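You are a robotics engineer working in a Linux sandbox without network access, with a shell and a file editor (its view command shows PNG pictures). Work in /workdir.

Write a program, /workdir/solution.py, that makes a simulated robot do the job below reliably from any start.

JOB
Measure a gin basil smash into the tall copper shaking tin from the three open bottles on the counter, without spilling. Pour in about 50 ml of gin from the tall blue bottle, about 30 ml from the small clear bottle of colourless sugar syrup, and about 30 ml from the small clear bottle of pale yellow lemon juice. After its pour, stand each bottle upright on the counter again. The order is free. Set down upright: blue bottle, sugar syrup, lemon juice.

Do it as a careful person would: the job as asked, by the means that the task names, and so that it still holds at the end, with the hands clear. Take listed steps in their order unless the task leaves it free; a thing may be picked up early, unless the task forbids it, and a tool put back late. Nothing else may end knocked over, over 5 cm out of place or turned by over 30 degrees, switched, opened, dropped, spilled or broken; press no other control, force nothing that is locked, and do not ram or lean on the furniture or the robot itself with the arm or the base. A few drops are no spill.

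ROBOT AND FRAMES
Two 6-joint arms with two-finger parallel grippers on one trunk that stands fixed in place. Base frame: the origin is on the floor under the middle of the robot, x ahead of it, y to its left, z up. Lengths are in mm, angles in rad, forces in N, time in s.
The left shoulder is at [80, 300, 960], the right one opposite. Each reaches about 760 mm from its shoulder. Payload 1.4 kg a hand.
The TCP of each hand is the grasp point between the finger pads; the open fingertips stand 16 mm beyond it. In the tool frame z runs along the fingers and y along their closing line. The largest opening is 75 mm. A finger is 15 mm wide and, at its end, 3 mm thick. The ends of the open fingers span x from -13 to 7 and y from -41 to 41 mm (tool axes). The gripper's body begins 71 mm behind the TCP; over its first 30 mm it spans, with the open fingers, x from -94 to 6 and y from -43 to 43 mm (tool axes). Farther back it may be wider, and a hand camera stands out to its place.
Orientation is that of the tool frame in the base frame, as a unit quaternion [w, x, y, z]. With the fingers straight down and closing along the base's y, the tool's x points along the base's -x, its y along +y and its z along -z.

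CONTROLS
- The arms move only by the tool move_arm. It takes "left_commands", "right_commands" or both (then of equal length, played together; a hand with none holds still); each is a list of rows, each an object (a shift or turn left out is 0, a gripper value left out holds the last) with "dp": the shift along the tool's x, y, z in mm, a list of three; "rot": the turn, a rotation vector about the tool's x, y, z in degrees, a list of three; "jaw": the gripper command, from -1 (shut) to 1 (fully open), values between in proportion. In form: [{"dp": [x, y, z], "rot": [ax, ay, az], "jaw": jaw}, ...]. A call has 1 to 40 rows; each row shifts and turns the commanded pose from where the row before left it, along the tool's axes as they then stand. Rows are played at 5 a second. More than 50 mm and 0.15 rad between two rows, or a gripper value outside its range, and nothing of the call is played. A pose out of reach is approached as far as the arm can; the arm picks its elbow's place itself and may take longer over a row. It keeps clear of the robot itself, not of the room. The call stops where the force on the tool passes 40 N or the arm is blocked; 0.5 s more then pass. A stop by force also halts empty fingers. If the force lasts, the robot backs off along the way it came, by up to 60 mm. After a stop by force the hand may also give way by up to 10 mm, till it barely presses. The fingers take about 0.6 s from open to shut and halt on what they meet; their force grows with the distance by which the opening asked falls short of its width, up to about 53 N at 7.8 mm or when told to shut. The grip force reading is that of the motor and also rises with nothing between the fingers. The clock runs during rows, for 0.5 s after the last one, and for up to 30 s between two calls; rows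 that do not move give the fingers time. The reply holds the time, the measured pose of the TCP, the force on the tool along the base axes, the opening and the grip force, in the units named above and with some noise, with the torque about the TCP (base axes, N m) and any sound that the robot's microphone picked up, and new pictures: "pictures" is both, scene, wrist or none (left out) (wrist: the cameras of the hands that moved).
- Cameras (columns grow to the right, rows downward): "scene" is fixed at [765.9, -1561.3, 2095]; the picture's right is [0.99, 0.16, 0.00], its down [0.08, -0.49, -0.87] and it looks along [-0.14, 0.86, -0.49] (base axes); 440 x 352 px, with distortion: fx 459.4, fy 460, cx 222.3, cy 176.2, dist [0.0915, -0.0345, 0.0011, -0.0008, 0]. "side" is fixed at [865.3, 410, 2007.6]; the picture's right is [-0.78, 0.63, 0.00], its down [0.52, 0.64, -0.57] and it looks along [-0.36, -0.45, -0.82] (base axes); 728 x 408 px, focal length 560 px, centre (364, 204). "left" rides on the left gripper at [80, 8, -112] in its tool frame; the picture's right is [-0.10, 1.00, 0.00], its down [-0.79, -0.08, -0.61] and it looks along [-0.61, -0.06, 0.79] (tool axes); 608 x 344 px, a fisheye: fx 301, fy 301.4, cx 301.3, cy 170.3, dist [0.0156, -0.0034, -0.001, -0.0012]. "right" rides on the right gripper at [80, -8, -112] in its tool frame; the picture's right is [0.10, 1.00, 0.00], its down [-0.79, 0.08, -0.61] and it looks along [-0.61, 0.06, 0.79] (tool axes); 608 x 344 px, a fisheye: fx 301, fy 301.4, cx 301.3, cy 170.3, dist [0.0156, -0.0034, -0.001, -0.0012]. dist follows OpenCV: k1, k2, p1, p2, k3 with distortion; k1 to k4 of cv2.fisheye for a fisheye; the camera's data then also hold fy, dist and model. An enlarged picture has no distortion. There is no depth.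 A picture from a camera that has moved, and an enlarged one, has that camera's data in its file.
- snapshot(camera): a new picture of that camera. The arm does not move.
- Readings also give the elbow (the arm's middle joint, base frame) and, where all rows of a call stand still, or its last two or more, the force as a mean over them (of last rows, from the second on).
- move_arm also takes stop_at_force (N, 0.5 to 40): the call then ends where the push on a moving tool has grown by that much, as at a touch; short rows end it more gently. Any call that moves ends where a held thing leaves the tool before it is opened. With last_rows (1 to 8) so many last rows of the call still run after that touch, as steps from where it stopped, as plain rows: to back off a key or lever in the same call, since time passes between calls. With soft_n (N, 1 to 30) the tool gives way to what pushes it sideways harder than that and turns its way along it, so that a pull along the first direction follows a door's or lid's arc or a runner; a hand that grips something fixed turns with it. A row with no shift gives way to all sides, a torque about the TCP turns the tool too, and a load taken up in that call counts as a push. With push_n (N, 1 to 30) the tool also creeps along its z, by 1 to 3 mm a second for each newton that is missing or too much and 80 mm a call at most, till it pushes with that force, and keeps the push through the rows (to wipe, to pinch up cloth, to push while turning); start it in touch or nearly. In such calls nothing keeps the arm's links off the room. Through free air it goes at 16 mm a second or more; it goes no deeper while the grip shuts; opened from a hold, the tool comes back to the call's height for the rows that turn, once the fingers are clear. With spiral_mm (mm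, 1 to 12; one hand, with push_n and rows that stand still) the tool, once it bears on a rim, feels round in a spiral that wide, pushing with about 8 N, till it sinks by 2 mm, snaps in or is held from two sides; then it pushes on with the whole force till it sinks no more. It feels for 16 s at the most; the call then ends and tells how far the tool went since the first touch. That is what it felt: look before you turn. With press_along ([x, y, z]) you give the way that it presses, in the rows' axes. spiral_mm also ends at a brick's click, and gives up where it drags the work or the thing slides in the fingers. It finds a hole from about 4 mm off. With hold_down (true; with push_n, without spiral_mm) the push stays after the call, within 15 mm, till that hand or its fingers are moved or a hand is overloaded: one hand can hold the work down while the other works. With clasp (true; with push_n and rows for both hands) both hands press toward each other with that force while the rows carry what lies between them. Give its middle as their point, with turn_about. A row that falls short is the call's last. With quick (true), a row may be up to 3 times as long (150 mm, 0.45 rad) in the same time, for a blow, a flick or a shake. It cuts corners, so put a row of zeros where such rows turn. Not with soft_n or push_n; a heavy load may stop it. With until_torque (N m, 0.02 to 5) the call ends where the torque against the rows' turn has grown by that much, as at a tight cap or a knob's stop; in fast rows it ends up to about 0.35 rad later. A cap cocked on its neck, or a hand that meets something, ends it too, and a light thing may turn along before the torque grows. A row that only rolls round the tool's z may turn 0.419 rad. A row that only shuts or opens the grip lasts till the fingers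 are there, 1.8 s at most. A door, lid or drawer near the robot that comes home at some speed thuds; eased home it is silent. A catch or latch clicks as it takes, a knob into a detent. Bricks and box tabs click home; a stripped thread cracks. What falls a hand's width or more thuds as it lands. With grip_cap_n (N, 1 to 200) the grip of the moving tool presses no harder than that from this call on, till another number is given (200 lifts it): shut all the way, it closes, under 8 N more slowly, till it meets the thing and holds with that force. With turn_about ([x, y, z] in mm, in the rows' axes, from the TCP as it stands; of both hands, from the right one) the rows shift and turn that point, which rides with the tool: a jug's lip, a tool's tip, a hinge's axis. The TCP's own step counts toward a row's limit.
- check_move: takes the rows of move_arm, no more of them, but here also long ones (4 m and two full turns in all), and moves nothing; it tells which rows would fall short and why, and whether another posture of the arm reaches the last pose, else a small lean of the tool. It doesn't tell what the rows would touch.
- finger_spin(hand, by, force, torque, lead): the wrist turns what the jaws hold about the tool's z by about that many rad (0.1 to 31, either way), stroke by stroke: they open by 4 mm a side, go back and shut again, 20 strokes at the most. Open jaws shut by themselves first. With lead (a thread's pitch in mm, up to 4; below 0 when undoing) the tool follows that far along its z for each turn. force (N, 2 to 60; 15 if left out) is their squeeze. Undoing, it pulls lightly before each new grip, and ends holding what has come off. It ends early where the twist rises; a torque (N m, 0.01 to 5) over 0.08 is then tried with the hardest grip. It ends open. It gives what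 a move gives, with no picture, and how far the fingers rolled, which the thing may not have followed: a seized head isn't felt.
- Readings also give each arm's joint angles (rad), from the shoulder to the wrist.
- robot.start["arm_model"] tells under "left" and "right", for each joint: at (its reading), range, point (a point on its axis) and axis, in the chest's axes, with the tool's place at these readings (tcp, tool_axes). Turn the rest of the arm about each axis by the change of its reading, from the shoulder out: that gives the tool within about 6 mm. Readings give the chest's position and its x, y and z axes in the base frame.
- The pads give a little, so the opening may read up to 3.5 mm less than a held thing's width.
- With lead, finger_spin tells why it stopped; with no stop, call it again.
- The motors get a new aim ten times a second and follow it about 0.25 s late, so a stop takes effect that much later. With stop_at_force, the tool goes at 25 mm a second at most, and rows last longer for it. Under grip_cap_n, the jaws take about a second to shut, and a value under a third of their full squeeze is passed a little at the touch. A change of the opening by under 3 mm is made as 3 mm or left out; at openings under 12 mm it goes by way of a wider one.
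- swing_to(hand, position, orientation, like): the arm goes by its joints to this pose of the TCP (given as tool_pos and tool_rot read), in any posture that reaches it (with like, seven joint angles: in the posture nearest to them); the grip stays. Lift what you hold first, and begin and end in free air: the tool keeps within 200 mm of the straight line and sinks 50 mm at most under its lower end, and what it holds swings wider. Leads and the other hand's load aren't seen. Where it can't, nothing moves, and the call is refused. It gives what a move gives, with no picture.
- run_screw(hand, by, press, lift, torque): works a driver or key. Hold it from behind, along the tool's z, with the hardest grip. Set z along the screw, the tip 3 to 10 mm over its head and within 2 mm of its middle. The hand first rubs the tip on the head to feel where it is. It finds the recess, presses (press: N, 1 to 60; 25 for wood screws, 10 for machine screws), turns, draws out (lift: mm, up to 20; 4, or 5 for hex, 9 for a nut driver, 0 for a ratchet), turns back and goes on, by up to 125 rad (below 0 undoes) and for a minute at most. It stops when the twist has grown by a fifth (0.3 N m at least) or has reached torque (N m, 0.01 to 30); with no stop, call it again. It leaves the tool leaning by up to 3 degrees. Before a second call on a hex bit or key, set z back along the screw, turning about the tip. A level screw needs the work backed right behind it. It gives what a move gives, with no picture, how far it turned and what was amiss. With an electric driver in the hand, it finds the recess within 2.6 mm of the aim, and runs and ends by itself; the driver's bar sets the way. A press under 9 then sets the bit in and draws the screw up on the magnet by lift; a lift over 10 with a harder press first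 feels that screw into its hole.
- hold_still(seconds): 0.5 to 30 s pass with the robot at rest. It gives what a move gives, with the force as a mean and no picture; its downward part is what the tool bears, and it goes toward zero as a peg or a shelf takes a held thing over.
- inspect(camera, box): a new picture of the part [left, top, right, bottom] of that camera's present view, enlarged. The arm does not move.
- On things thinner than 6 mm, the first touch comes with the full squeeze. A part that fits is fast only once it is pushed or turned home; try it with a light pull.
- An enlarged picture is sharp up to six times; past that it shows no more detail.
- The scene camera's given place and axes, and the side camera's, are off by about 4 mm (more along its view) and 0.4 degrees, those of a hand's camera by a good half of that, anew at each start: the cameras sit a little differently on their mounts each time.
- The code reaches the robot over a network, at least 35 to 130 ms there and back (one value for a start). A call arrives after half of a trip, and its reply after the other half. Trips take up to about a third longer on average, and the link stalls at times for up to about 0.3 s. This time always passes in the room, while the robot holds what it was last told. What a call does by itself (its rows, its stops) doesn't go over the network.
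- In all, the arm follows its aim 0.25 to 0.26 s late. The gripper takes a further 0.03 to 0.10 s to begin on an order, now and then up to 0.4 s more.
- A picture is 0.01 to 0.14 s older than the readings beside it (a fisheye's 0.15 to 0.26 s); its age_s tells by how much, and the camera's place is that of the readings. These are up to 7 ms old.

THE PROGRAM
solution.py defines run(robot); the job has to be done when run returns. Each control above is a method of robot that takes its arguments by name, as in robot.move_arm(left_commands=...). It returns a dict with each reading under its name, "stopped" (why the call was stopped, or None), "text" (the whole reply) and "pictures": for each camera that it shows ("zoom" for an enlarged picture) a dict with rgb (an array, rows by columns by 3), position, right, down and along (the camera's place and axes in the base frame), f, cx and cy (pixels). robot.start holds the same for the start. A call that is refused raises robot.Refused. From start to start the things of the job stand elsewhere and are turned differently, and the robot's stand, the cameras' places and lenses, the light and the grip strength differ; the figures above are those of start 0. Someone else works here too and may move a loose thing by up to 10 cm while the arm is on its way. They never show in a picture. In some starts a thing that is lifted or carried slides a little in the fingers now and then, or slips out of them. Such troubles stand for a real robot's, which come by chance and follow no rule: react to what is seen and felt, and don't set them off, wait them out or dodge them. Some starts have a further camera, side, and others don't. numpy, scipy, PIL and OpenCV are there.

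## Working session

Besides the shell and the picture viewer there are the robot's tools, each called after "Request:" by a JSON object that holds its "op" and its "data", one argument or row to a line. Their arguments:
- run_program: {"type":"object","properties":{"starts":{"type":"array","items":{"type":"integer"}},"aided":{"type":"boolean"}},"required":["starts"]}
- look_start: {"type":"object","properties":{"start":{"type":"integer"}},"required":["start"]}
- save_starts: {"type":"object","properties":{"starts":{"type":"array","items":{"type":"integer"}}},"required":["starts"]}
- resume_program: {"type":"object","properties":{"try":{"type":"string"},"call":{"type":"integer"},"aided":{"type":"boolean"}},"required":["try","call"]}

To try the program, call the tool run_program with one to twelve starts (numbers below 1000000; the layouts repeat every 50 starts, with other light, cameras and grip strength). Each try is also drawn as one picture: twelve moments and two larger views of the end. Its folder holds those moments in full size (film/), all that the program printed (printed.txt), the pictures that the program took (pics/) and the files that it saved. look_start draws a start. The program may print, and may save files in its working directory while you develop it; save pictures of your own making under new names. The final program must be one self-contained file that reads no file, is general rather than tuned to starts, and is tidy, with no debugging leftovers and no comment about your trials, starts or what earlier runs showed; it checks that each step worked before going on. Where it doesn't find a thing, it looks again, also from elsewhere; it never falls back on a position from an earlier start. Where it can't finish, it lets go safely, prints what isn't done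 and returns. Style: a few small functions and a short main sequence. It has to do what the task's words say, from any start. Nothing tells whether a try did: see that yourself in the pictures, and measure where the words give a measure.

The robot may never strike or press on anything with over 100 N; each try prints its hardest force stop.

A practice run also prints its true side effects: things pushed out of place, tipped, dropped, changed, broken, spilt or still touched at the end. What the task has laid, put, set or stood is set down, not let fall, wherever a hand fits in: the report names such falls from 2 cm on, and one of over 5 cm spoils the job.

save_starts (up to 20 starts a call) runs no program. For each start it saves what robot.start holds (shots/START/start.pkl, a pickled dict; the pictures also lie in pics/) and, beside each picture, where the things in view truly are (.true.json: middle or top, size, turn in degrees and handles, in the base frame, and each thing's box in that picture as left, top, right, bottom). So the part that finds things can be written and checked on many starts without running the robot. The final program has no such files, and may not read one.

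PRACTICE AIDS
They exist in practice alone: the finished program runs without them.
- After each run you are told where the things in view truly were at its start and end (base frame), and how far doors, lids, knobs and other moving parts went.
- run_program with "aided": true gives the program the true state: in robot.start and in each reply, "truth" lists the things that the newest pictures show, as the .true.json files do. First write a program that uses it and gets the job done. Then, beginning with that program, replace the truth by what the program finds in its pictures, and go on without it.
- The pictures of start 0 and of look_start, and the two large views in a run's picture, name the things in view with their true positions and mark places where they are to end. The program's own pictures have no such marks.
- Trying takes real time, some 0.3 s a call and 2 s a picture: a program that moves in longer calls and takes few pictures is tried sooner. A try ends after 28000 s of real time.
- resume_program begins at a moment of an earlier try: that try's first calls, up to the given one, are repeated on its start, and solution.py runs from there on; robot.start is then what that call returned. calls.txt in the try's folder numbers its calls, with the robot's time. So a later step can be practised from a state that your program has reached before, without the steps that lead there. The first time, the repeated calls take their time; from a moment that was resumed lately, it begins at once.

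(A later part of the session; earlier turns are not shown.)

```bash
cd /workdir; cat src/a_geo.py src/b_plan.py
```

```text
import contextlib

import cv2
import numpy as np
from numpy.linalg import inv, norm
from scipy.linalg import block_diag
from scipy.sparse.csgraph import shortest_path
from scipy.spatial.transform import Rotation

UP = np.array([0.0, 0.0, 1.0])
COUNTER = 940.0                      # height of the counter top
CLUTTER = 150.0                      # height of the glassware at the back of the counter
SHOULDER = {"left": np.array([60.0, 300.0, 960.0]), "right": np.array([60.0, -300.0, 960.0])}

# Outlines as (radius, height), in mm.
SHAPE = {"gin": np.array([(27.5, 0), (32.5, 5), (32.5, 139), (14.6, 217), (13, 281)]),
         "syrup": np.array([(24.5, 0), (29, 5), (29, 84.5), (14.4, 142), (13.1, 197)]),
         "lemon": np.array([(24.5, 0), (29, 5), (29, 102.5), (14.3, 145), (13.4, 197)]),
         "tin": np.array([(29, 0), (31, 3), (38.4, 110), (43.2, 175)])}
BORE = {"gin": (29.7, 8.8), "syrup": (26.5, 8.8), "lemon": (26.5, 8.8)}     # the liquid's radius, and the height of its floor
MASS = {"gin": 0.6, "syrup": 0.33, "lemon": 0.33}
DOSE = {"gin": 50.0, "syrup": 30.0, "lemon": 30.0}

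# The arm: link lengths, the wrist's centre in the tool frame, joint limits and give (rad per N m).
UPPER, FORE, FORE_BEND, WRIST_LINK = 264.0, 252.2, 0.240, 74.0
WRIST = np.array([-44.0, 0.0, -166.4])
LOW = np.radians([-140, -50, 27, -74, 8, -112])
HIGH = np.radians([140, 112, 170, 84, 172, 112])
GIVE = 1 / np.array([80.0, 80.0, 70.0, 10.0, 10.0, 10.0])


class Trouble(Exception):
    """A step did not work."""


# ---------------------------------------------------------------- poses and kinematics

def unit(v):
    return v / norm(v, axis=-1, keepdims=True)


def dot(a, b):
    return np.sum(a * b, axis=-1)


def vec(*parts):
    return np.stack(np.broadcast_arrays(*parts), axis=-1).astype(float)


def heading(angle):
    return vec(np.cos(angle), np.sin(angle), 0)


def bearing(v):
    return np.arctan2(v[..., 1], v[..., 0])


def combinations(*values):
    return [a.ravel() for a in np.meshgrid(*values)]


def pose(shift=(0, 0, 0), turn=(0, 0, 0)):
    """4 x 4 poses from shifts and rotation vectors."""
    shift, turn = np.broadcast_arrays(np.asarray(shift, float), np.asarray(turn, float))
    T = np.zeros(shift.shape[:-1] + (4, 4))
    T[..., :3, :3] = Rotation.from_rotvec(turn.reshape(-1, 3).copy()).as_matrix().reshape(shift.shape + (3,))
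    T[..., :3, 3], T[..., 3, 3] = shift, 1
    return T


def turn_of(T):
    return Rotation.from_matrix(T[..., :3, :3].reshape(-1, 3, 3)).as_rotvec().reshape(T.shape[:-2] + (3,))


def carry(T, points):
    """Points (n x 3) of the frames T in the frame that T is given in."""
    return points @ np.swapaxes(T[..., :3, :3], -1, -2) + T[..., None, :3, 3]


def strides(poses):
    """The length of each step between poses, as a share of the longest row that the arm takes."""
    steps = inv(poses[:-1]) @ poses[1:]
    return np.maximum(norm(steps[:, :3, 3], axis=1) / 50, norm(turn_of(steps), axis=1) / 0.15)


def between(A, B, n):
    """n evenly spaced poses after A, up to B."""
    s = np.linspace(0, 1, n + 1)[1:, None]
    T = A[..., None, :, :] @ pose(turn=s * turn_of(inv(A) @ B)[..., None, :])
    T[..., :3, 3] = (1 - s) * A[..., None, :3, 3] + s * B[..., None, :3, 3]
    return T


def joints_for(side, T):
    """Joint angles, elbow up, for tool poses; the arm is stretched toward those out of reach."""
    w = carry(T, WRIST[None])[..., 0, :] - SHOULDER[side]
    out, z = heading(bearing(w)), T[..., :3, 2]
    left = np.cross(UP, out)
    link = unit(z - left * dot(z, left)[..., None])
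    axis = np.cross(left, link)
    p = w - WRIST_LINK * link - 20 * out
    far, rise = np.clip(norm(p, axis=-1), 50, UPPER + FORE - 2.6), np.arctan2(p[..., 2], dot(p, out))
    upper = rise + np.arccos((UPPER ** 2 + far ** 2 - FORE ** 2) / (2 * UPPER * far))
    fore = rise - np.arccos((FORE ** 2 + far ** 2 - UPPER ** 2) / (2 * FORE * far)) - FORE_BEND
    return vec(bearing(w), np.pi / 2 - upper, upper - fore, fore - np.arctan2(link[..., 2], dot(link, out)),
               np.arccos(dot(z, left)), np.arctan2(-dot(T[..., :3, 1], axis), dot(T[..., :3, 0], axis)))


def arm_at(side, q):
    """The tool's pose, and a point and the axis of each joint, at joint angles q."""
    out = heading(q[..., 0])
    left = np.cross(UP, out)
    def sloping(a):
        return np.cos(a)[..., None] * out - np.sin(a)[..., None] * UP
    slope = q[..., 1] + q[..., 2] - np.pi / 2
    top = SHOULDER[side] + 20 * out
    elbow = top + UPPER * sloping(q[..., 1] - np.pi / 2)
    end, link = elbow + FORE * sloping(slope - FORE_BEND), sloping(slope + q[..., 3])
    wrist, axis = end + WRIST_LINK * link, np.cross(left, link)
    z = np.sin(q[..., 4, None]) * link + np.cos(q[..., 4, None]) * left
    T = pose(wrist)
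    T[..., :3, :3] = np.stack([axis, np.cross(z, axis), z], axis=-1)
    T = T @ pose(turn=vec(0, 0, q[..., 5])) @ pose(-WRIST)
    points = np.stack([top - 20 * out, top, elbow, end, wrist, wrist], axis=-2)
    return T, points, np.stack([UP + 0 * out, left, left, left, axis, z], axis=-2)


def tool_at(side, q):
    return arm_at(side, q)[0]


def sag(side, q):
    """How far each joint gives under one kilogram between the fingers."""
    T, points, axes = arm_at(side, q)
    lever = (T[..., None, :3, 3] - points) / 1000
    return GIVE * dot(axes, np.cross(lever, -9.81 * UP))


def paced(side, stops, most=100):
    """Rows of joint angles that pass through the stops at an even, moderate speed."""
    fine = np.concatenate([np.linspace(a, b, 10) for a, b in zip(stops, stops[1:])])
    way = np.r_[0, np.cumsum(strides(tool_at(side, fine)))]
    marks = np.linspace(0, way[-1], min(int(2.2 * way[-1]) + 2, most) + 1)[1:]
    return np.column_stack([np.interp(marks, way, joint) for joint in fine.T])


# ---------------------------------------------------------------- planning

def grip_pose(height, pitch, ahead=3):
    """A bottle's frame (origin at its foot, z up its axis, x away from the hand) in the tool frame."""
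    return pose(turn=[0, -np.radians(90 + pitch), 0]) @ pose([-ahead, 0, -height])


# The best grips come first; the later ones reach farther.
GRIPS = {"gin": [grip_pose(57, 23), grip_pose(68, 17)],
         "syrup": [grip_pose(56, 23), grip_pose(68, 17)],
         "lemon": [grip_pose(56, 23), grip_pose(68, 17), grip_pose(89, 7, 9)]}
LOOKING = grip_pose(78, 23)          # like a grip, but farther from the counter
MARGIN = 8.0                         # the least room that a plan has to leave
SPOTS = vec(*combinations([450, 530], np.arange(-320, 301, 77)), COUNTER)        # where bottles may be stood


def standing(place, yaw, grip):
    """The tool's pose that holds a bottle upright at place."""
    return pose(place, vec(0, 0, yaw)) @ inv(grip)


def tilted(name, grip, lip, yaw, toward, tilt):
    """The tool's pose that tilts a bottle toward a bearing, with the middle of its mouth at lip."""
    return pose(lip, np.cross(UP, heading(toward)) * np.asarray(tilt)[..., None]) @ standing(-SHAPE[name][-1, 1] * UP, yaw, grip)


def gauging(upright):
    """Two poses that lean a held bottle toward the camera and to either side, to show its level."""
    return [upright @ pose(turn=[0, -0.22, 0]) @ pose(WRIST, angle * UP) @ pose(-WRIST) for angle in (-0.3, 0.3)]


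def lookouts(side, shift=0.0):
    """Two poses from which a hand's camera sees the counter; the hand rests at the last."""
    sign = np.sign(SHOULDER[side][1])
    return [standing(vec(x, sign * y, COUNTER + z), sign * yaw, grip_pose(68, pitch))
            for x, y, z, yaw, pitch in [(237, 206 + shift, 175, -0.5, 45), (285, 362 + shift, 100, -0.6, 38)]]


def balls_round(name=None, grip=None):
    """Spheres (x, y, z, radius) in the tool frame round the hand and its camera, and round the bottle that it holds."""
    half = 37.5 if name is None else SHAPE[name][2, 0]
    finger = [(-3, 0, 8, 8), (-10, 0, -15, 15), (-20, 3, -42, 21), (-10, 9, -72, 21), (-45, 9, -72, 21), (-79, 6, -73, 18)]
    body = [(-44, 0, -88, 30), (-44, 0, -125, 33), (-44, 0, -166, 38), (30, 0, -112, 12), (55, 0, -112, 14), (80, 0, -112, 17)]
    balls = np.array([(x, s * (y + half), z, r) for x, y, z, r in finger for s in (-1, 1)] + body)
    if name is None:
        return balls
    heights = np.linspace(half - 8, SHAPE[name][-1, 1] - 8, 7)
    return np.r_[balls, np.c_[carry(grip, vec(0, 0, heights)), np.interp(heights, *SHAPE[name].T[::-1]) + 2]]


def within_limits(q):
    return np.all((q > LOW) & (q < HIGH), axis=-1)


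def clearance(side, q, balls, places, back=np.inf):
    """Least distance of arm, hand and load from the counter, the things at places and any glassware beyond x = back."""
    T, links, _ = arm_at(side, q)
    arm = np.array([(0, 0, 0, 1, 0, 0), (0, 0, 0.25, 0.75, 0, 0), (0, 0, 0.5, 0.5, 0, 0), (0, 0, 0.75, 0.25, 0, 0)]) @ links
    x, y, z = np.moveaxis(np.concatenate([carry(T, balls[:, :3]), arm], axis=-2) - COUNTER * UP, -1, 0)
    free = np.minimum(z, np.hypot(np.maximum(back - x, 0), np.maximum(z - CLUTTER, 0))) + 20
    for name, place in places.items():
        shape, away = SHAPE[name], np.hypot(x - place[0], y - place[1])
        columns = [shape[-1]] if name == "tin" else [shape[2] + [0, 15], [shape[2:4, 0].mean(), shape[3, 1] - 10], shape[4]]
        for radius, top in columns:
            free = np.minimum(free, np.hypot(np.maximum(away - radius, 0), np.maximum(z - top, 0)))
    return np.where(within_limits(q), (free - np.r_[balls[:, 3], 48, 40, 40, 40]).min(axis=-1), -100.0)


def without(places, name):
    return {k: v for k, v in places.items() if k != name}


def plan_reach(side, name, places, grip, twist=0.0, above=0.0):
    """The room that the open hand has on its way to a bottle's place, and the direction from which it best comes."""
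    swerve = np.radians(np.arange(-55, 56, 5))
    yaw = bearing(places[name] - SHOULDER[side]) + swerve
    line = places[name] - heading(yaw)[:, None] * np.array([[0], [0], [25], [55], [85], [125]]) + above * UP * np.eye(6, 1)
    room = clearance(side, joints_for(side, standing(line, yaw[:, None], grip)), balls_round(), without(places, name)).min(axis=-1)
    best = np.argmax(np.minimum(room, 25) - 12 * (swerve - twist) ** 2)
    return room[best], yaw[best]


def plan_pour(side, name, places, grip):
    """The room that the best way of pouring into the tin has, that way as (lip, yaw, toward), and the upright pose before it."""
    tin = places["tin"]
    swerve, way, rise, aside = combinations(np.radians(np.arange(-45, 46, 9)), np.radians([-105, -90, -78, 78, 90, 105]),
                                            [45, 55, 65, 75, 82, 90], [0, 9, 18])
    cost = 0.2 * rise + 0.02 * aside ** 2 + 20 * np.abs(np.cos(way)) + 3 * swerve ** 2
    yaw = bearing(tin - SHOULDER[side]) + swerve
    lip = tin + (175 + rise[:, None]) * UP - 16 * heading(yaw + way) - aside[:, None] * heading(yaw)
    arc = np.array([tilted(name, grip, lip, yaw, yaw + way, np.radians(tilt)) for tilt in (70, 84, 96)])
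    able = within_limits(joints_for(side, arc)).all(axis=0) | (cost == cost.min())
    cost, lip, yaw, way, rise, arc = *(a[able] for a in (cost, lip, yaw, way, rise)), arc[:, able]
    out = bearing(arc[1, :, :3, 3] - SHOULDER[side])
    ready = standing(SHOULDER[side] + 420 * heading(out) + (110 + rise[:, None]) * UP, out + 0.35 * np.sign(yaw - out), grip)
    stops = joints_for(side, np.array([*gauging(ready), pose(-30 * UP) @ ready, *arc]))
    path = np.concatenate([stops, np.linspace(stops[2], stops[3], 8)[1:-1]])
    room = clearance(side, path, balls_round(name, grip), without(places, name), tin[0] + 50).min(axis=0)
    best = np.argmax(np.minimum(room, 16) + 3 * np.minimum(room, MARGIN + 2) - cost)
    return room[best], (lip[best], yaw[best], yaw[best] + way[best]), ready[best]


def plan_route(side, start, end, balls, places, grip):
    """Joint angles to pass through from start to end, by way of upright poses in front of the shoulder."""
    radius, yaw, lift = combinations([270, 350, 440], np.radians(np.arange(-50, 51, 20)), [85, 215])
    spots = SHOULDER[side] * [1, 1, 0] + radius[:, None] * heading(yaw) + (COUNTER + lift[:, None]) * UP
    stops = np.concatenate([[start, end], joints_for(side, standing(spots, yaw, grip))])
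    a, b = np.triu_indices(len(stops), 1)
    room = clearance(side, np.linspace(stops[a], stops[b], 9), balls, places, 600)
    cost = np.zeros((len(stops), len(stops)))
    cost[a, b] = 80 + 200 * norm(stops[a] - stops[b], axis=1) + (np.maximum(45 - room, 0) ** 2).sum(axis=0)
    previous = shortest_path(cost, directed=False, indices=1, return_predecessors=True)[1]
    route = [0]
    while route[-1] != 1:
        route.append(previous[route[-1]])
    return stops[route]


def prospect(name, places):
    """How well a bottle can be poured from its place, or else be brought to a better one; and by which hand and grip."""
    ways = [(side, k) for side in SHOULDER for k in range(len(GRIPS[name]))]
    reach, pour = (np.array([min(plan(side, name, places, GRIPS[name][k])[0], 25) for side, k in ways]) for plan in (plan_reach, plan_pour))
    rank, both = np.array([k for _, k in ways]), np.minimum(reach, pour)
    merit = np.where(both > MARGIN, both - 30 * rank, reach + min(pour.max() - 15, 0) - 50 - 5 * rank)
    side, k = ways[merit.argmax()]
    return merit.max(), side, GRIPS[name][k]


def choose_spot(side, name, places, grip, waiting, twist):
    """Where and from which direction to stand a held bottle, so that the waiting ones can still be poured.
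    With twist, it is to be gripped again from another direction."""
    choices = []
    for spot in [places[name], *SPOTS]:
        after = {**places, name: spot}
        room, yaw = plan_reach(side, name, after, grip, -twist, above=45)
        room = min(room, *(norm(spot - place) - 85 for place in without(places, name).values()))
        merit = sum(prospect(other, after)[0] for other in waiting) if room > MARGIN else -1000
        if twist:
            merit += 60 * min(plan_reach(side, name, after, grip, twist)[1] - yaw, 1.0)
        choices.append((merit + 2 * min(room, 25) - 0.02 * norm(spot - places[name]), yaw, tuple(spot)))
    _, yaw, spot = max(choices)
    return np.array(spot), yaw
```

```bash
cd /workdir; cat src/g_hand.py src/h_steps.py
```

```text
# ---------------------------------------------------------------- moving a hand

class Hand:
    """One arm. It is told true joint angles; its commands allow for the readings' errors, for sag and for friction."""

    def __init__(self, robot, side, belief):
        self.robot, self.side, self.belief, self.reply = robot, side, belief, robot.start
        self.lens = carried(robot.start["pictures"][side], inv(self.reading()))
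        self.held, self.grip, self.load = None, None, 0.0       # the bottle, its frame in the tool frame, and the mass borne
        self.resume()

    def reading(self):
        w, x, y, z = self.reply[self.side + "_tool_rot"]
        return pose(self.reply[self.side + "_tool_pos"], Rotation.from_quat([x, y, z, w]).as_rotvec())

    def angles(self):
        return joints_for(self.side, self.reading())

    def measured(self):
        return tool_at(self.side, self.angles() + self.belief[self.side])

    def goal(self):
        return tool_at(self.side, self.aim + self.belief[self.side])

    def gap(self):
        return self.reply[self.side + "_finger_gap"]

    def holds(self):
        """Whether the fingers are round a bottle's body."""
        return self.held is not None and abs(self.gap() + 4 - 2 * SHAPE[self.held][2, 0]) < 7

    def resume(self, aim=None, trim=0.0):
        """Go on from where the arm has come to rest; that pose becomes its aim, unless one is given."""
        self.aim, self.trim, self.command = self.angles(), np.zeros(6), self.reading()
        self.load *= self.holds()
        with contextlib.suppress(self.robot.Refused):
            self.swing_to(self.aim if aim is None else aim, trim)

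    def check(self):
        """Make sure that the last move worked. An arm that rests at its goal is not blocked, however far off its command lies."""
        note(self.reply)  # dev
        why = self.reply["stopped"] or ("out of reach" in self.reply["text"] and "the arm fell short")
        if why and "blocked" in why and norm((self.measured() - self.goal())[:3, 3]) < 30:
            self.resume(self.aim, self.trim)
        elif why:
            self.resume()
            raise Trouble(why)

    def swing_to(self, aim, trim=0.0):
        command = tool_at(self.side, aim - self.load * sag(self.side, aim) + trim)
        self.reply = self.robot.swing_to(hand=self.side, position=command[:3, 3].tolist(), like=self.reply[self.side + "_joint angles"],
                                         orientation=np.roll(Rotation.from_matrix(command[:3, :3]).as_quat(), 1).tolist())
        self.aim, self.trim, self.command = aim, trim + np.zeros(6), command

    def swing(self, T):
        """Go to a pose nearby, by the joints."""
        q = joints_for(self.side, T)
        try:
            self.swing_to(q - self.belief[self.side])
        except self.robot.Refused:
            note(dict(text='', stopped='swing refused'))  # dev
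            self.follow(paced(self.side, [self.aim + self.belief[self.side], q]))
        self.check()

    def play(self, commands, jaw=None):
        poses = np.concatenate([[self.command], commands])
        poses = np.concatenate([poses[:1], *(between(A, B, int(1.02 * s) + 1) for A, B, s in zip(poses, commands, strides(poses)))])
        rows = [{"dp": step[:3, 3].tolist(), "rot": np.degrees(turn_of(step)).tolist()} for step in inv(poses[:-1]) @ poses[1:]]
        if jaw is not None:
            rows[0]["jaw"] = jaw
        if len(rows) > 40 and self.held: print('   LONG', len(rows), len(commands))  # dev
        self.command = commands[-1]
        for first in range(0, len(rows), 40):
            self.reply = self.robot.move_arm(**{self.side + "_commands": rows[first:first + 40]})
            if self.reply["stopped"]:
                break
        self.check()

    def follow(self, q, loads=None, trim=0.0):
        """One row for each set of joint angles and its load, while the trim changes evenly to its new value."""
        loads = np.full(len(q), self.load) if loads is None else loads
        aims = q - self.belief[self.side]
        trims = np.linspace(self.trim, trim + np.zeros(6), len(q) + 1)[1:]
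        self.aim, self.load, self.trim = aims[-1], loads[-1], trims[-1]
        self.play(tool_at(self.side, np.clip(aims - loads[:, None] * sag(self.side, aims) + trims, LOW - 0.05, HIGH + 0.05)))

    def go(self, T, rows, trim=0.0):
        """Move in a straight line."""
        self.follow(joints_for(self.side, between(self.goal(), T, rows)), trim=trim)

    def settle(self):
        """Press on against the joints' friction till the tool is at its goal."""
        for _ in range(3):
            if norm((self.measured() - self.goal())[:3, 3]) > 1.5:
                self.go(self.goal(), 2, np.clip(self.trim + self.aim - self.angles(), -0.06, 0.06))

    def set_jaw(self, jaw):
        self.play(np.array([self.command] * 4), jaw)

    def travel(self, end, lower=False):
        """Move round the things to a pose; with lower, come down to it from above and let the counter take the load."""
        above = pose(45 * lower * UP) @ end
        descent = joints_for(self.side, between(above, end, 12))[:12 * lower]
        stops = plan_route(self.side, self.aim + self.belief[self.side], joints_for(self.side, above), balls_round(self.held, self.grip),
                           without(self.belief.places(), self.held), GRIPS[self.held or "syrup"][0])
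        route = paced(self.side, stops, 39 - len(descent) if self.load else 80)
        self.follow(np.concatenate([route, descent]), self.load * np.r_[np.ones(len(route)), np.linspace(1, 0, len(descent) + 1)[1:]])

    def look(self, points=None, wait=0.5):
        """A picture from this hand's camera, in the tool frame; it is enlarged to any points given in that frame."""
        self.reply = self.robot.hold_still(seconds=wait)
        if points is None:
            reply = self.robot.snapshot(camera=self.side)
        else:
            reply = self.robot.inspect(camera=self.side, box=box_in(self.lens, points))
        note(reply)  # dev
        picture = reply["pictures"][self.side if points is None else "zoom"]
        return dict(carried(picture, inv(self.reading())), side=self.side, angles=self.angles())


# ---------------------------------------------------------------- picking and placing

def look_at(hand, name, doubt, edges=outline):
    """Find a standing bottle exactly, whose place is known to about doubt."""
    place = hand.belief.places()[name]
    picture = hand.look(box_round(inv(hand.measured()) @ pose(place), 35 + doubt, -25, SHAPE[name][-1, 1] + 10 if edges is outline else 140))
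    hand.belief.set_places({name: place}, doubt)
    seen = hand.belief.sight(picture, [name], 0.28, edges)
    keep('stand' if edges is outline else 'near', picture, name=name, place=place, found=hand.belief.places()[name], dq=hand.belief[hand.side])  # dev
    print('  look', name, hand.side, hand.belief[name] - place[:2], 'err', hand.belief[name] - true_places().get(name, place)[:2], np.degrees(hand.belief[hand.side]))  # dev
    if not seen:
        raise Trouble(f"the {name} is not standing where it was")
    return hand.belief.places()[name]


def grasp(hand, name, yaw, grip):
    hand.travel(standing(hand.belief.places()[name] - 125 * heading(yaw), yaw, LOOKING))
    hand.go(standing(look_at(hand, name, 12) - 45 * heading(yaw), yaw, grip), 5)
    hand.settle()
    hand.go(standing(look_at(hand, name, 6, close_outline), yaw, grip), 5, hand.trim)
    hand.settle()
    hand.held, hand.grip = name, grip
    hand.set_jaw(-1)
    print('  gap', hand.reply[hand.side + '_finger_gap'])  # dev
    if not hand.holds():
        raise Trouble("the fingers closed on nothing")


def lift(hand):
    """Raise the gripped bottle off the counter; tells whether it came along."""
    hand.load = MASS[hand.held]
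    hand.swing(pose(60 * UP - 20 * heading(bearing(hand.goal()[:3, 2]))) @ hand.goal())
    grip, seen = fit_held([look_at_held(hand, 0.5)], hand.held, hand.grip, fresh=True)
    print('\n  lifted', hand.held, seen, inv(grip)[:3, 3], hand.gap(), (hand.measured() - hand.goal())[:3, 3], TRUE.get(hand.held, {}).get('foot_top_z'))  # dev
    return hand.holds() and slid(grip) < slid(hand.grip) + 15


def let_down(hand):
    """Lower what may hang in the fingers till the counter takes it, and let go."""
    hand.load = 0.0
    hand.resume()
    while 12 < hand.gap() < 70 and hand.goal()[2, 3] > max(COUNTER + 70, hand.measured()[2, 3] - 15):
        hand.swing(pose(-15 * UP) @ hand.goal())
        print('   down', hand.goal()[2, 3] - COUNTER, hand.measured()[2, 3] - COUNTER, hand.gap())  # dev
    hand.resume()
    let_go(hand)


def let_go(hand):
    """Open the fingers and draw back from what they held."""
    hand.set_jaw(1)
    hand.held, hand.grip = None, None
    back = -heading(bearing(hand.goal()[:3, 2]))
    hand.go(pose(60 * back) @ hand.goal(), 5)
    hand.go(pose(65 * back + 15 * UP) @ hand.goal(), 4)


def stand_down(hand, waiting, twist=0.0):
    name = hand.held
    spot, yaw = choose_spot(hand.side, name, hand.belief.places(), hand.grip, waiting, twist)
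    print(' put', name, spot[:2] - hand.belief[name], 'yaw %.2f' % yaw)  # dev
    hand.belief.set_places({name: spot}, 5)
    hand.travel(standing(spot, yaw, hand.grip), lower=True)
    let_go(hand)
    look_at(hand, name, 8)


def rest(hand):
    if norm((hand.goal() - lookouts(hand.side)[-1])[:3, 3]) > 70:
        hand.travel(lookouts(hand.side)[-1])


# ---------------------------------------------------------------- pouring

SLUGGISH = 60.0                      # with so many ml above the lip, half of them come out in one tip
HEAD_START = {"gin": -1.6, "syrup": 2.3, "lemon": 1.8}       # degrees added to the first tilt, for the give of the wrist


def retained(name, tilts):
    """How many ml stay in a bottle at these tilts."""
    shape, (bore, floor) = SHAPE[name], BORE[name]
    heights = np.arange(floor, shape[-1, 1])
    r = np.interp(heights, *shape.T[::-1]) - shape[2, 0] + bore
    c = np.clip((r[-1] - (shape[-1, 1] - heights) / np.tan(tilts)[:, None]) / r, -1, 1)
    return (r ** 2 * (np.arccos(c) - c * np.sqrt(1 - c ** 2))).sum(axis=1) / 1000


def tilt_for(name, volume, amount):
    """The tilt at which one tip pours about that amount from a bottle that holds volume."""
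    tilts = np.radians(np.arange(105, 60, -0.5))
    excess = (amount + np.sqrt(amount ** 2 + 4 * amount * SLUGGISH)) / 2
    return np.interp(volume - excess, retained(name, tilts), tilts)


class Dose:
    """The measuring of one liquid, in short tips; each tip teaches how far the next has to go."""

    def __init__(self, name):
        self.name, self.grips, self.twist = name, 0, 0.0
        self.full, self.volume, self.doubted = None, None, np.inf
        self.side, self.tilt, self.offsets = None, None, dict.fromkeys(SHOULDER, np.radians(HEAD_START[name]))

    def missing(self):
        return DOSE[self.name] - (0 if self.full is None else self.full - self.volume)

    def done(self):
        return self.missing() < 0.06 * DOSE[self.name]

    def due(self):
        return not self.done() and self.grips < 10

    def portion(self):
        return 0.5 * self.missing() + 1

    def next_tilt(self, side, fresh):
        """The tilt for the next portion; a little less in a fresh grip."""
        self.side, self.tilt = side, tilt_for(self.name, self.volume, self.portion()) + self.offsets[side] - 0.01 * fresh
        return self.tilt

    def accept(self, volume):
        """Take in a reading; a surprising one only counts once a new grip has given it again."""
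        if self.full is None:
            likely = volume > DOSE[self.name] + 30
        else:
            likely = -5 < self.volume - volume < (5 if self.tilt is None else self.portion() + 13)
        if not likely and abs(volume - self.doubted) > 5:
            print('  DOUBT', self.name, self.volume, volume)  # dev
            self.doubted = volume
            return False
        if self.tilt is not None:
            print('  TIP', self.name, 'vol %.1f over %.2f offset %.2f got %.1f' % (self.volume, np.degrees(self.tilt - tilt_for(self.name, self.volume, 0)), np.degrees(self.offsets[self.side]), self.volume - volume))  # dev
            change = self.tilt - tilt_for(self.name, self.volume, max(self.volume - volume, 0.3)) - self.offsets[self.side]
            self.offsets[self.side] = np.clip(self.offsets[self.side] + min(change, 0.7 * change), -0.1, 0.12)
        self.full, self.volume, self.tilt, self.doubted = self.full or volume, volume, None, np.inf
        return True


def tip(hand, way, ready, tilt):
    """Tip the bottle over the tin for a moment, and bring it upright again."""
    back = np.array([1, 0.75, 0.54, 0.36, 0.22, 0.11, 0.04, 0, 0, 0, 0, 0, 0, 0.15, 0.45, 0.8])
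    arc = pose(vec(0, 0, 8 * back)) @ tilted(hand.held, hand.grip, *way, tilt - 0.35 * back)
    q, start, below = (joints_for(hand.side, T) for T in (arc, ready, pose(-30 * UP) @ ready))
    hand.swing(ready)
    LOG.append(dict(tag='tip', name=hand.held, tilt=tilt, way=way, side=hand.side, offsets=hand.belief[hand.side], tin=hand.belief['tin'], true=dict(TRUE)))  # dev
    try:
        hand.follow(np.concatenate([np.linspace(start, q[0], 12)[1:-1], q, np.linspace(q[-1], below, 13)[1:], [(below + start) / 2, start]]))
    except Trouble:
        if (hand.measured() @ hand.grip)[2, 2] < 0.5:
            hand.swing(arc[0])
        hand.swing(ready)
        raise


def pour(hand, dose, tin_seen):
    """Tip the held bottle till the dose is out, or till it has to be gripped anew."""
    _, way, ready = plan_pour(hand.side, dose.name, hand.belief.places(), hand.grip)
    print('  lip', way[0] - hand.belief.places()['tin'], np.degrees(way[2] - way[1]).round(), 'tin err', hand.belief['tin'] - true_places().get('tin', UP)[:2])  # dev
    highest = slid(hand.grip) + 10
    hand.travel(ready)
    for tips in range(14):
        volume = gauge(hand, ready, fresh=not tips)
        if volume == 0:
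            volume = gauge(hand, ready)
        dose.twist = 0.55 if volume == 0 else 0.0
        if not (volume and dose.accept(volume)) or dose.done() or slid(hand.grip) > highest:
            return
        watch_tin(hand.robot, tin_seen)
        tip(hand, way, ready, dose.next_tilt(hand.side, fresh=not tips))


def due(doses):
    return [name for name, dose in doses.items() if dose.due()]


def serve(hands, doses, tin_seen):
    """Take the bottle that is best taken next, pour from it if that can be done from there, and stand it down again."""
    places = hands["left"].belief.places()
    prospects = {name: prospect(name, places) for name in due(doses)}
    name = max(prospects, key=lambda name: prospects[name][0] + 5 * (name == "gin"))
    (merit, side, grip), dose = prospects[name], doses[name]
    room, yaw = plan_reach(side, name, places, grip, dose.twist)
    dose.grips += 1
    print('serve', name, side, round(merit), round(slid(grip)), 't', hands[side].reply['t'], 'yaw %.2f' % yaw)  # dev
    if room < MARGIN:
        raise Trouble(f"no hand gets at the {name}")
    rest(hands["left" if side == "right" else "right"])
    grasp(hands[side], name, yaw, grip)
    if not lift(hands[side]):
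        return let_down(hands[side])
    if merit > -25:
        pour(hands[side], dose, tin_seen)
    stand_down(hands[side], due(doses), dose.twist)


def withdraw(hand):
    """Stand down what the hand holds, and go clear of everything."""
    if hand.holds() and hand.load:
        stand_down(hand, [])
    elif hand.held or min(norm(hand.measured()[:2, 3] - hand.belief[name]) for name in DOSE) < 80:
        let_down(hand)
    rest(hand)


def run(robot):
    note(robot.start)  # dev
    belief = Belief()
    hands = {side: Hand(robot, side, belief) for side in SHOULDER}
    doses = {name: Dose(name) for name in DOSE}
    for attempt in range(8):
        try:
            tin_seen = survey(robot, hands, belief, shift=[0, -40, -20][attempt % 3])
            while due(doses):
                serve(hands, doses, tin_seen)
        except Trouble as trouble:
            print("Trouble:", trouble)
        finally:  # dev
            print(' cpu', time.process_time())  # dev
            dump()  # dev
        for hand in hands.values():
            with contextlib.suppress(Trouble):
                withdraw(hand)
        if not due(doses):
            break
    for dose in doses.values():
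        print(f"{dose.name}: {DOSE[dose.name] - dose.missing():.0f} of {DOSE[dose.name]:.0f} ml poured", "" if dose.done() else "- not done")
```

```bash
cd /workdir; cat src/d_cam.py src/e_fit.py src/f_belief.py
```

```text
# ---------------------------------------------------------------- seeing

def view_of(picture):
    """A picture's camera pose: x to the picture's right, y down, z along the view."""
    T = pose(picture["position"])
    T[:3, :3] = np.column_stack([picture["right"], picture["down"], picture["along"]])
    return T


def project(picture, points):
    """Pixels of points in the frame that the picture's camera is given in."""
    p = (points - picture["position"]) @ view_of(picture)[:3, :3]
    off = np.maximum(np.hypot(p[..., 0], p[..., 1]), 1e-6)
    r = np.arctan2(off, p[..., 2]) if picture.get("model") == "fisheye" else off / np.maximum(p[..., 2], 1)
    k1, k2 = picture.get("dist", [0, 0])[:2]
    r = r * np.polyval([k2, k1, 1], np.minimum(r, 1.2) ** 2)
    return p[..., :2] * (picture["f"] * r / off)[..., None] + [picture["cx"], picture["cy"]]


def carried(picture, T):
    """The picture with its camera moved by T."""
    T = T @ view_of(picture)
    return dict(picture, right=T[:3, 0], down=T[:3, 1], along=T[:3, 2], position=T[:3, 3])


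def box_in(picture, points):
    """The part of a picture that holds the points."""
    pixels, size = project(picture, points), picture["rgb"].shape[1::-1]
    low, high = np.clip(pixels.min(axis=0), 0, size).astype(int), np.clip(pixels.max(axis=0), 0, size).astype(int)
    if min(high - low) < 10:
        raise Trouble("the place is out of the camera's view")
    return low.tolist() + high.tolist()


def box_round(T, radius, low, high):
    return carry(T, vec(*combinations([-radius, radius], [-radius, radius], [low, (low + high) / 2, high])))


def circle(radius, height, angles):
    return vec(radius * np.cos(angles), radius * np.sin(angles), height)


def arc(ring, eye, middle, count, width=1.0):
    """Points and directions along a ring (radius, height), round an angle from the side that faces each eye (n x 3)."""
    angles = bearing(eye)[:, None] + middle + np.linspace(-width, width, count)
    return np.array([circle(*ring, angles), heading(angles + np.pi / 2)])


def flanks(shape, eye, heights):
    """Points and directions on the two sides of a round shape's outline, as each eye (n x 3) sees it."""
    h = np.tile(heights, 2)
    r, slope = np.interp(h, *shape.T[::-1]), (np.interp(h + 2, *shape.T[::-1]) - np.interp(h - 2, *shape.T[::-1])) / 4
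    grazing = np.arccos(np.clip((r + slope * (eye[:, 2:] - h)) / norm(eye[:, :2], axis=1)[:, None], -1, 1))
    angles = bearing(eye)[:, None] + np.repeat([1, -1], len(heights)) * grazing
    return np.array([circle(r, h, angles), circle(slope, 1, angles)])


def outline(name, eye):
    """The edges of a whole thing."""
    shape = SHAPE[name]
    return np.concatenate([flanks(shape, eye, np.linspace(8, shape[-1, 1] - 4, 20)), arc(shape[0], eye, 0, 8),
                           arc(shape[-1], eye, np.pi * (eye[:, 2:] > shape[-1, 1]), 6, 0.7), arc(BORE.get(name, shape[-1]), eye, 0, 8)], axis=2)


def close_outline(name, eye):
    """The edges of a bottle's lower part, from close by: its base and sides, and the floor and sides of its liquid."""
    shape, floor = SHAPE[name], BORE[name]
    return np.concatenate([arc(shape[0], eye, 0, 32, 1.2), flanks(shape, eye, np.r_[2, 2.5, 3, np.linspace(8, 120, 24)]), arc(floor, eye, 0, 32, 1.2),
                           flanks(shape - [shape[2, 0] - floor[0], 0], eye, np.linspace(10, 48, 16))], axis=2)


def edge_maps(picture, length):
    """How clearly each pixel lies on a straight edge of that length, for each of 16 directions."""
    image = np.log(picture["rgb"].astype(np.float32) + 25) @ np.float32([[0.33, 0.5, 0.25], [0.33, -0.5, 0.25], [0.33, 0, -0.5]])
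    image = cv2.GaussianBlur(image, (0, 0), 0.5 + length / 14)
    gx, gy = cv2.Sobel(image, -1, 1, 0), cv2.Sobel(image, -1, 0, 1)
    power = cv2.transform(gx ** 2 + gy ** 2, np.ones((1, 3)))
    scale = np.sqrt(cv2.GaussianBlur(power, (0, 0), 1.5) + 2 * np.median(power) + 1e-4)[..., None]
    gx, gy = gx / scale, gy / scale
    u, v = np.meshgrid(*[np.arange(-int(2 * length), int(2 * length) + 1)] * 2)
    maps = []
    for a in np.arange(16) * np.pi / 16:
        c, s = float(np.cos(a)), float(np.sin(a))
        kernel = np.exp(-((u * c + v * s) / length) ** 2 / 2 - (v * c - u * s) ** 2)
        maps.append(np.sqrt(cv2.transform(cv2.filter2D(gy * c - gx * s, -1, kernel / kernel.sum()) ** 2, np.ones((1, 3)))))
    return np.array(maps)


def widen(maps, reach):
    """The maps with each edge spread over reach pixels, less what any direction would score there."""
    disc = cv2.getStructuringElement(cv2.MORPH_ELLIPSE, (2 * int(reach) + 1,) * 2)
    maps = np.array([cv2.dilate(m, disc) for m in maps])
    maps -= np.sort(maps[::2], axis=0)[3:5].mean(axis=0)
    maps[:, [0, -1]] = maps[:, :, [0, -1]] = 0
    return maps


def trace(picture, name, T, edges=outline):
    """The column, row and direction in a picture of points on the edges of a thing at the poses T."""
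    points, directions = edges(name, carry(inv(T), np.array([picture["position"]]))[:, 0])
    pixels = project(picture, carry(T, points))
    return np.dstack([pixels, bearing(project(picture, carry(T, points + directions)) - pixels)])


def edge_values(maps, marks):
    u, v, turn = np.moveaxis(np.rint(marks * np.float32([1, 1, len(maps) / np.pi])).astype(np.int32), -1, 0)
    return maps[turn % len(maps), np.clip(v, 0, maps.shape[1] - 1), np.clip(u, 0, maps.shape[2] - 1)]


def fit(maps, zoom, draw, size):
    """Search for the errors x, in standard deviations, at which the edges that draw(x) gives fit the maps best.
    Gives x, how well they fit, and the weight (inverse covariance) of what the picture says about x."""
    def linear(x, basis):
        marks = draw(x + 0.01 * np.r_[np.zeros((1, size)), basis])
        slopes = marks[1:] - marks[0]
        slopes[..., 2] = np.sin(slopes[..., 2])
        return np.float32(marks[0]), np.float32(100 * slopes), 100 * dot(slopes, heading(marks[0, :, 2] + np.pi / 2)) / zoom
    across = linear(np.zeros(size), np.eye(size))[2]
    powers, basis = np.linalg.eigh(across @ across.T / across.shape[1])
    basis, rng = basis.T[powers > 0.002], np.random.default_rng(0)
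    tries = np.r_[np.zeros((1, len(basis))), rng.normal(0, 1.2, (20000, len(basis)))]
    for reach in (2.5, 1.6, 1.0, 0.7, 0.45, 0.3, 0.15, 0.07, 0.03):
        marks, slopes, across = linear(tries[0] @ basis, basis)
        values = edge_values(widen(maps, reach * zoom), marks + np.tensordot(np.float32(tries - tries[0]), slopes, 1))
        unlikely = 0.003 * dot(tries, tries) + 0.05 * np.maximum(norm(tries, axis=1) - np.sqrt(len(basis)) - 1.5, 0) ** 2
        order = np.argsort(unlikely - values.mean(axis=1))[:int(20 + 100 * reach)]
        spread = inv(across @ across.T / across.shape[1] / (0.4 * reach + 0.03) ** 2 + 3 * np.eye(len(basis)))
        tries = np.r_[tries[order], tries[rng.choice(order, 3000)] + rng.multivariate_normal(np.zeros(len(basis)), spread, 3000)]
    shown = basis.T @ across * np.clip(values[order[0]] / 0.4, 0, 1) / (0.2 + 0.2 / zoom)
    return tries[0] @ basis, values[order[0]].mean(), shown @ shown.T / shown.shape[1]


def nudge(T, x, shift, turn):
    """The motions that shift along and turn about the axes of T, by x times these mm and degrees."""
    return T @ pose(x[..., :3] * shift, np.radians(x[..., 3:6] * turn)) @ inv(T)


def zoom_at(picture, place):
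    """Pixels to the mm at a place."""
    return picture["f"] / norm(place + 80 * UP - picture["position"])


# ---------------------------------------------------------------- knowing where things are

def reading_errors():
    """The covariance of an arm's joint errors: some degrees each, but they all but cancel at fingertips that point down."""
    T, points, axes = arm_at("left", np.radians([0, 5, 87, 88, 90, 0]))
    levers = np.cross(axes, T[:3, 3] - points)
    return inv(np.diag(np.radians([2.5, 4.0, 4.0, 4.0, 2.2, 2.5]) ** -2) + levers @ levers.T / 4.0 ** 2)


class Belief:
    """A Kalman filter over the errors of the arms' joint readings and the places of the things."""

    PARTS = {"left": np.arange(6), "right": np.arange(6, 12), **{name: np.arange(2) + 12 + 2 * k for k, name in enumerate(SHAPE)}}

    def __init__(self):
        self.mean = np.zeros(20)
        self.spread = block_diag(reading_errors(), reading_errors(), np.zeros((8, 8)))

    def __getitem__(self, part):
        return self.mean[self.PARTS[part]]

    def places(self):
        return {name: np.r_[self[name], COUNTER] for name in SHAPE}

    def set_places(self, places, doubt, shared=0.0):
        """Start afresh with these things; each place is off by about doubt, and all together by shared."""
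        part = np.concatenate([self.PARTS[name] for name in places])
        self.mean[part] = np.concatenate([place[:2] for place in places.values()])
        self.spread[part] = self.spread[:, part] = 0
        self.spread[np.ix_(part, part)] = doubt ** 2 * np.eye(len(part)) + shared ** 2 * np.tile(np.eye(2), (len(places),) * 2)

    def placed(self, picture):
        """A hand's picture, given in its tool frame, in the base frame."""
        return carried(picture, tool_at(picture["side"], picture["angles"] + self[picture["side"]]))

    def sight(self, picture, names, least, edges=outline):
        """Learn from a hand's picture of standing things; tells whether they were seen."""
        powers, axes = np.linalg.eigh(self.spread)
        root = axes * np.sqrt(np.maximum(powers, 0))
        def draw(x):
            states = self.mean + x[:, 6:] @ root.T
            tool = tool_at(picture["side"], picture["angles"] + states[:, self.PARTS[picture["side"]]]) @ nudge(view_of(picture), x, 2.5, 0.3)
            return np.hstack([trace(picture, name, inv(tool) @ pose(vec(*states[:, self.PARTS[name]].T, COUNTER)), edges) for name in names])
        zoom = zoom_at(self.placed(picture), self.places()[names[0]])
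        x, score, weight = fit(edge_maps(picture, np.clip(3.5 * zoom, 3, 9)), zoom, draw, 26)
        self.last = score, norm(x)  # dev
        print('   sight', picture['side'], names, '%.2f |x| %.1f' % self.last)  # dev
        if score > least:
            left = inv(np.eye(26) + weight)
            self.mean, self.spread = self.mean + root @ (left @ weight @ x)[6:], root @ left[6:, 6:] @ root.T
        return score > least
```

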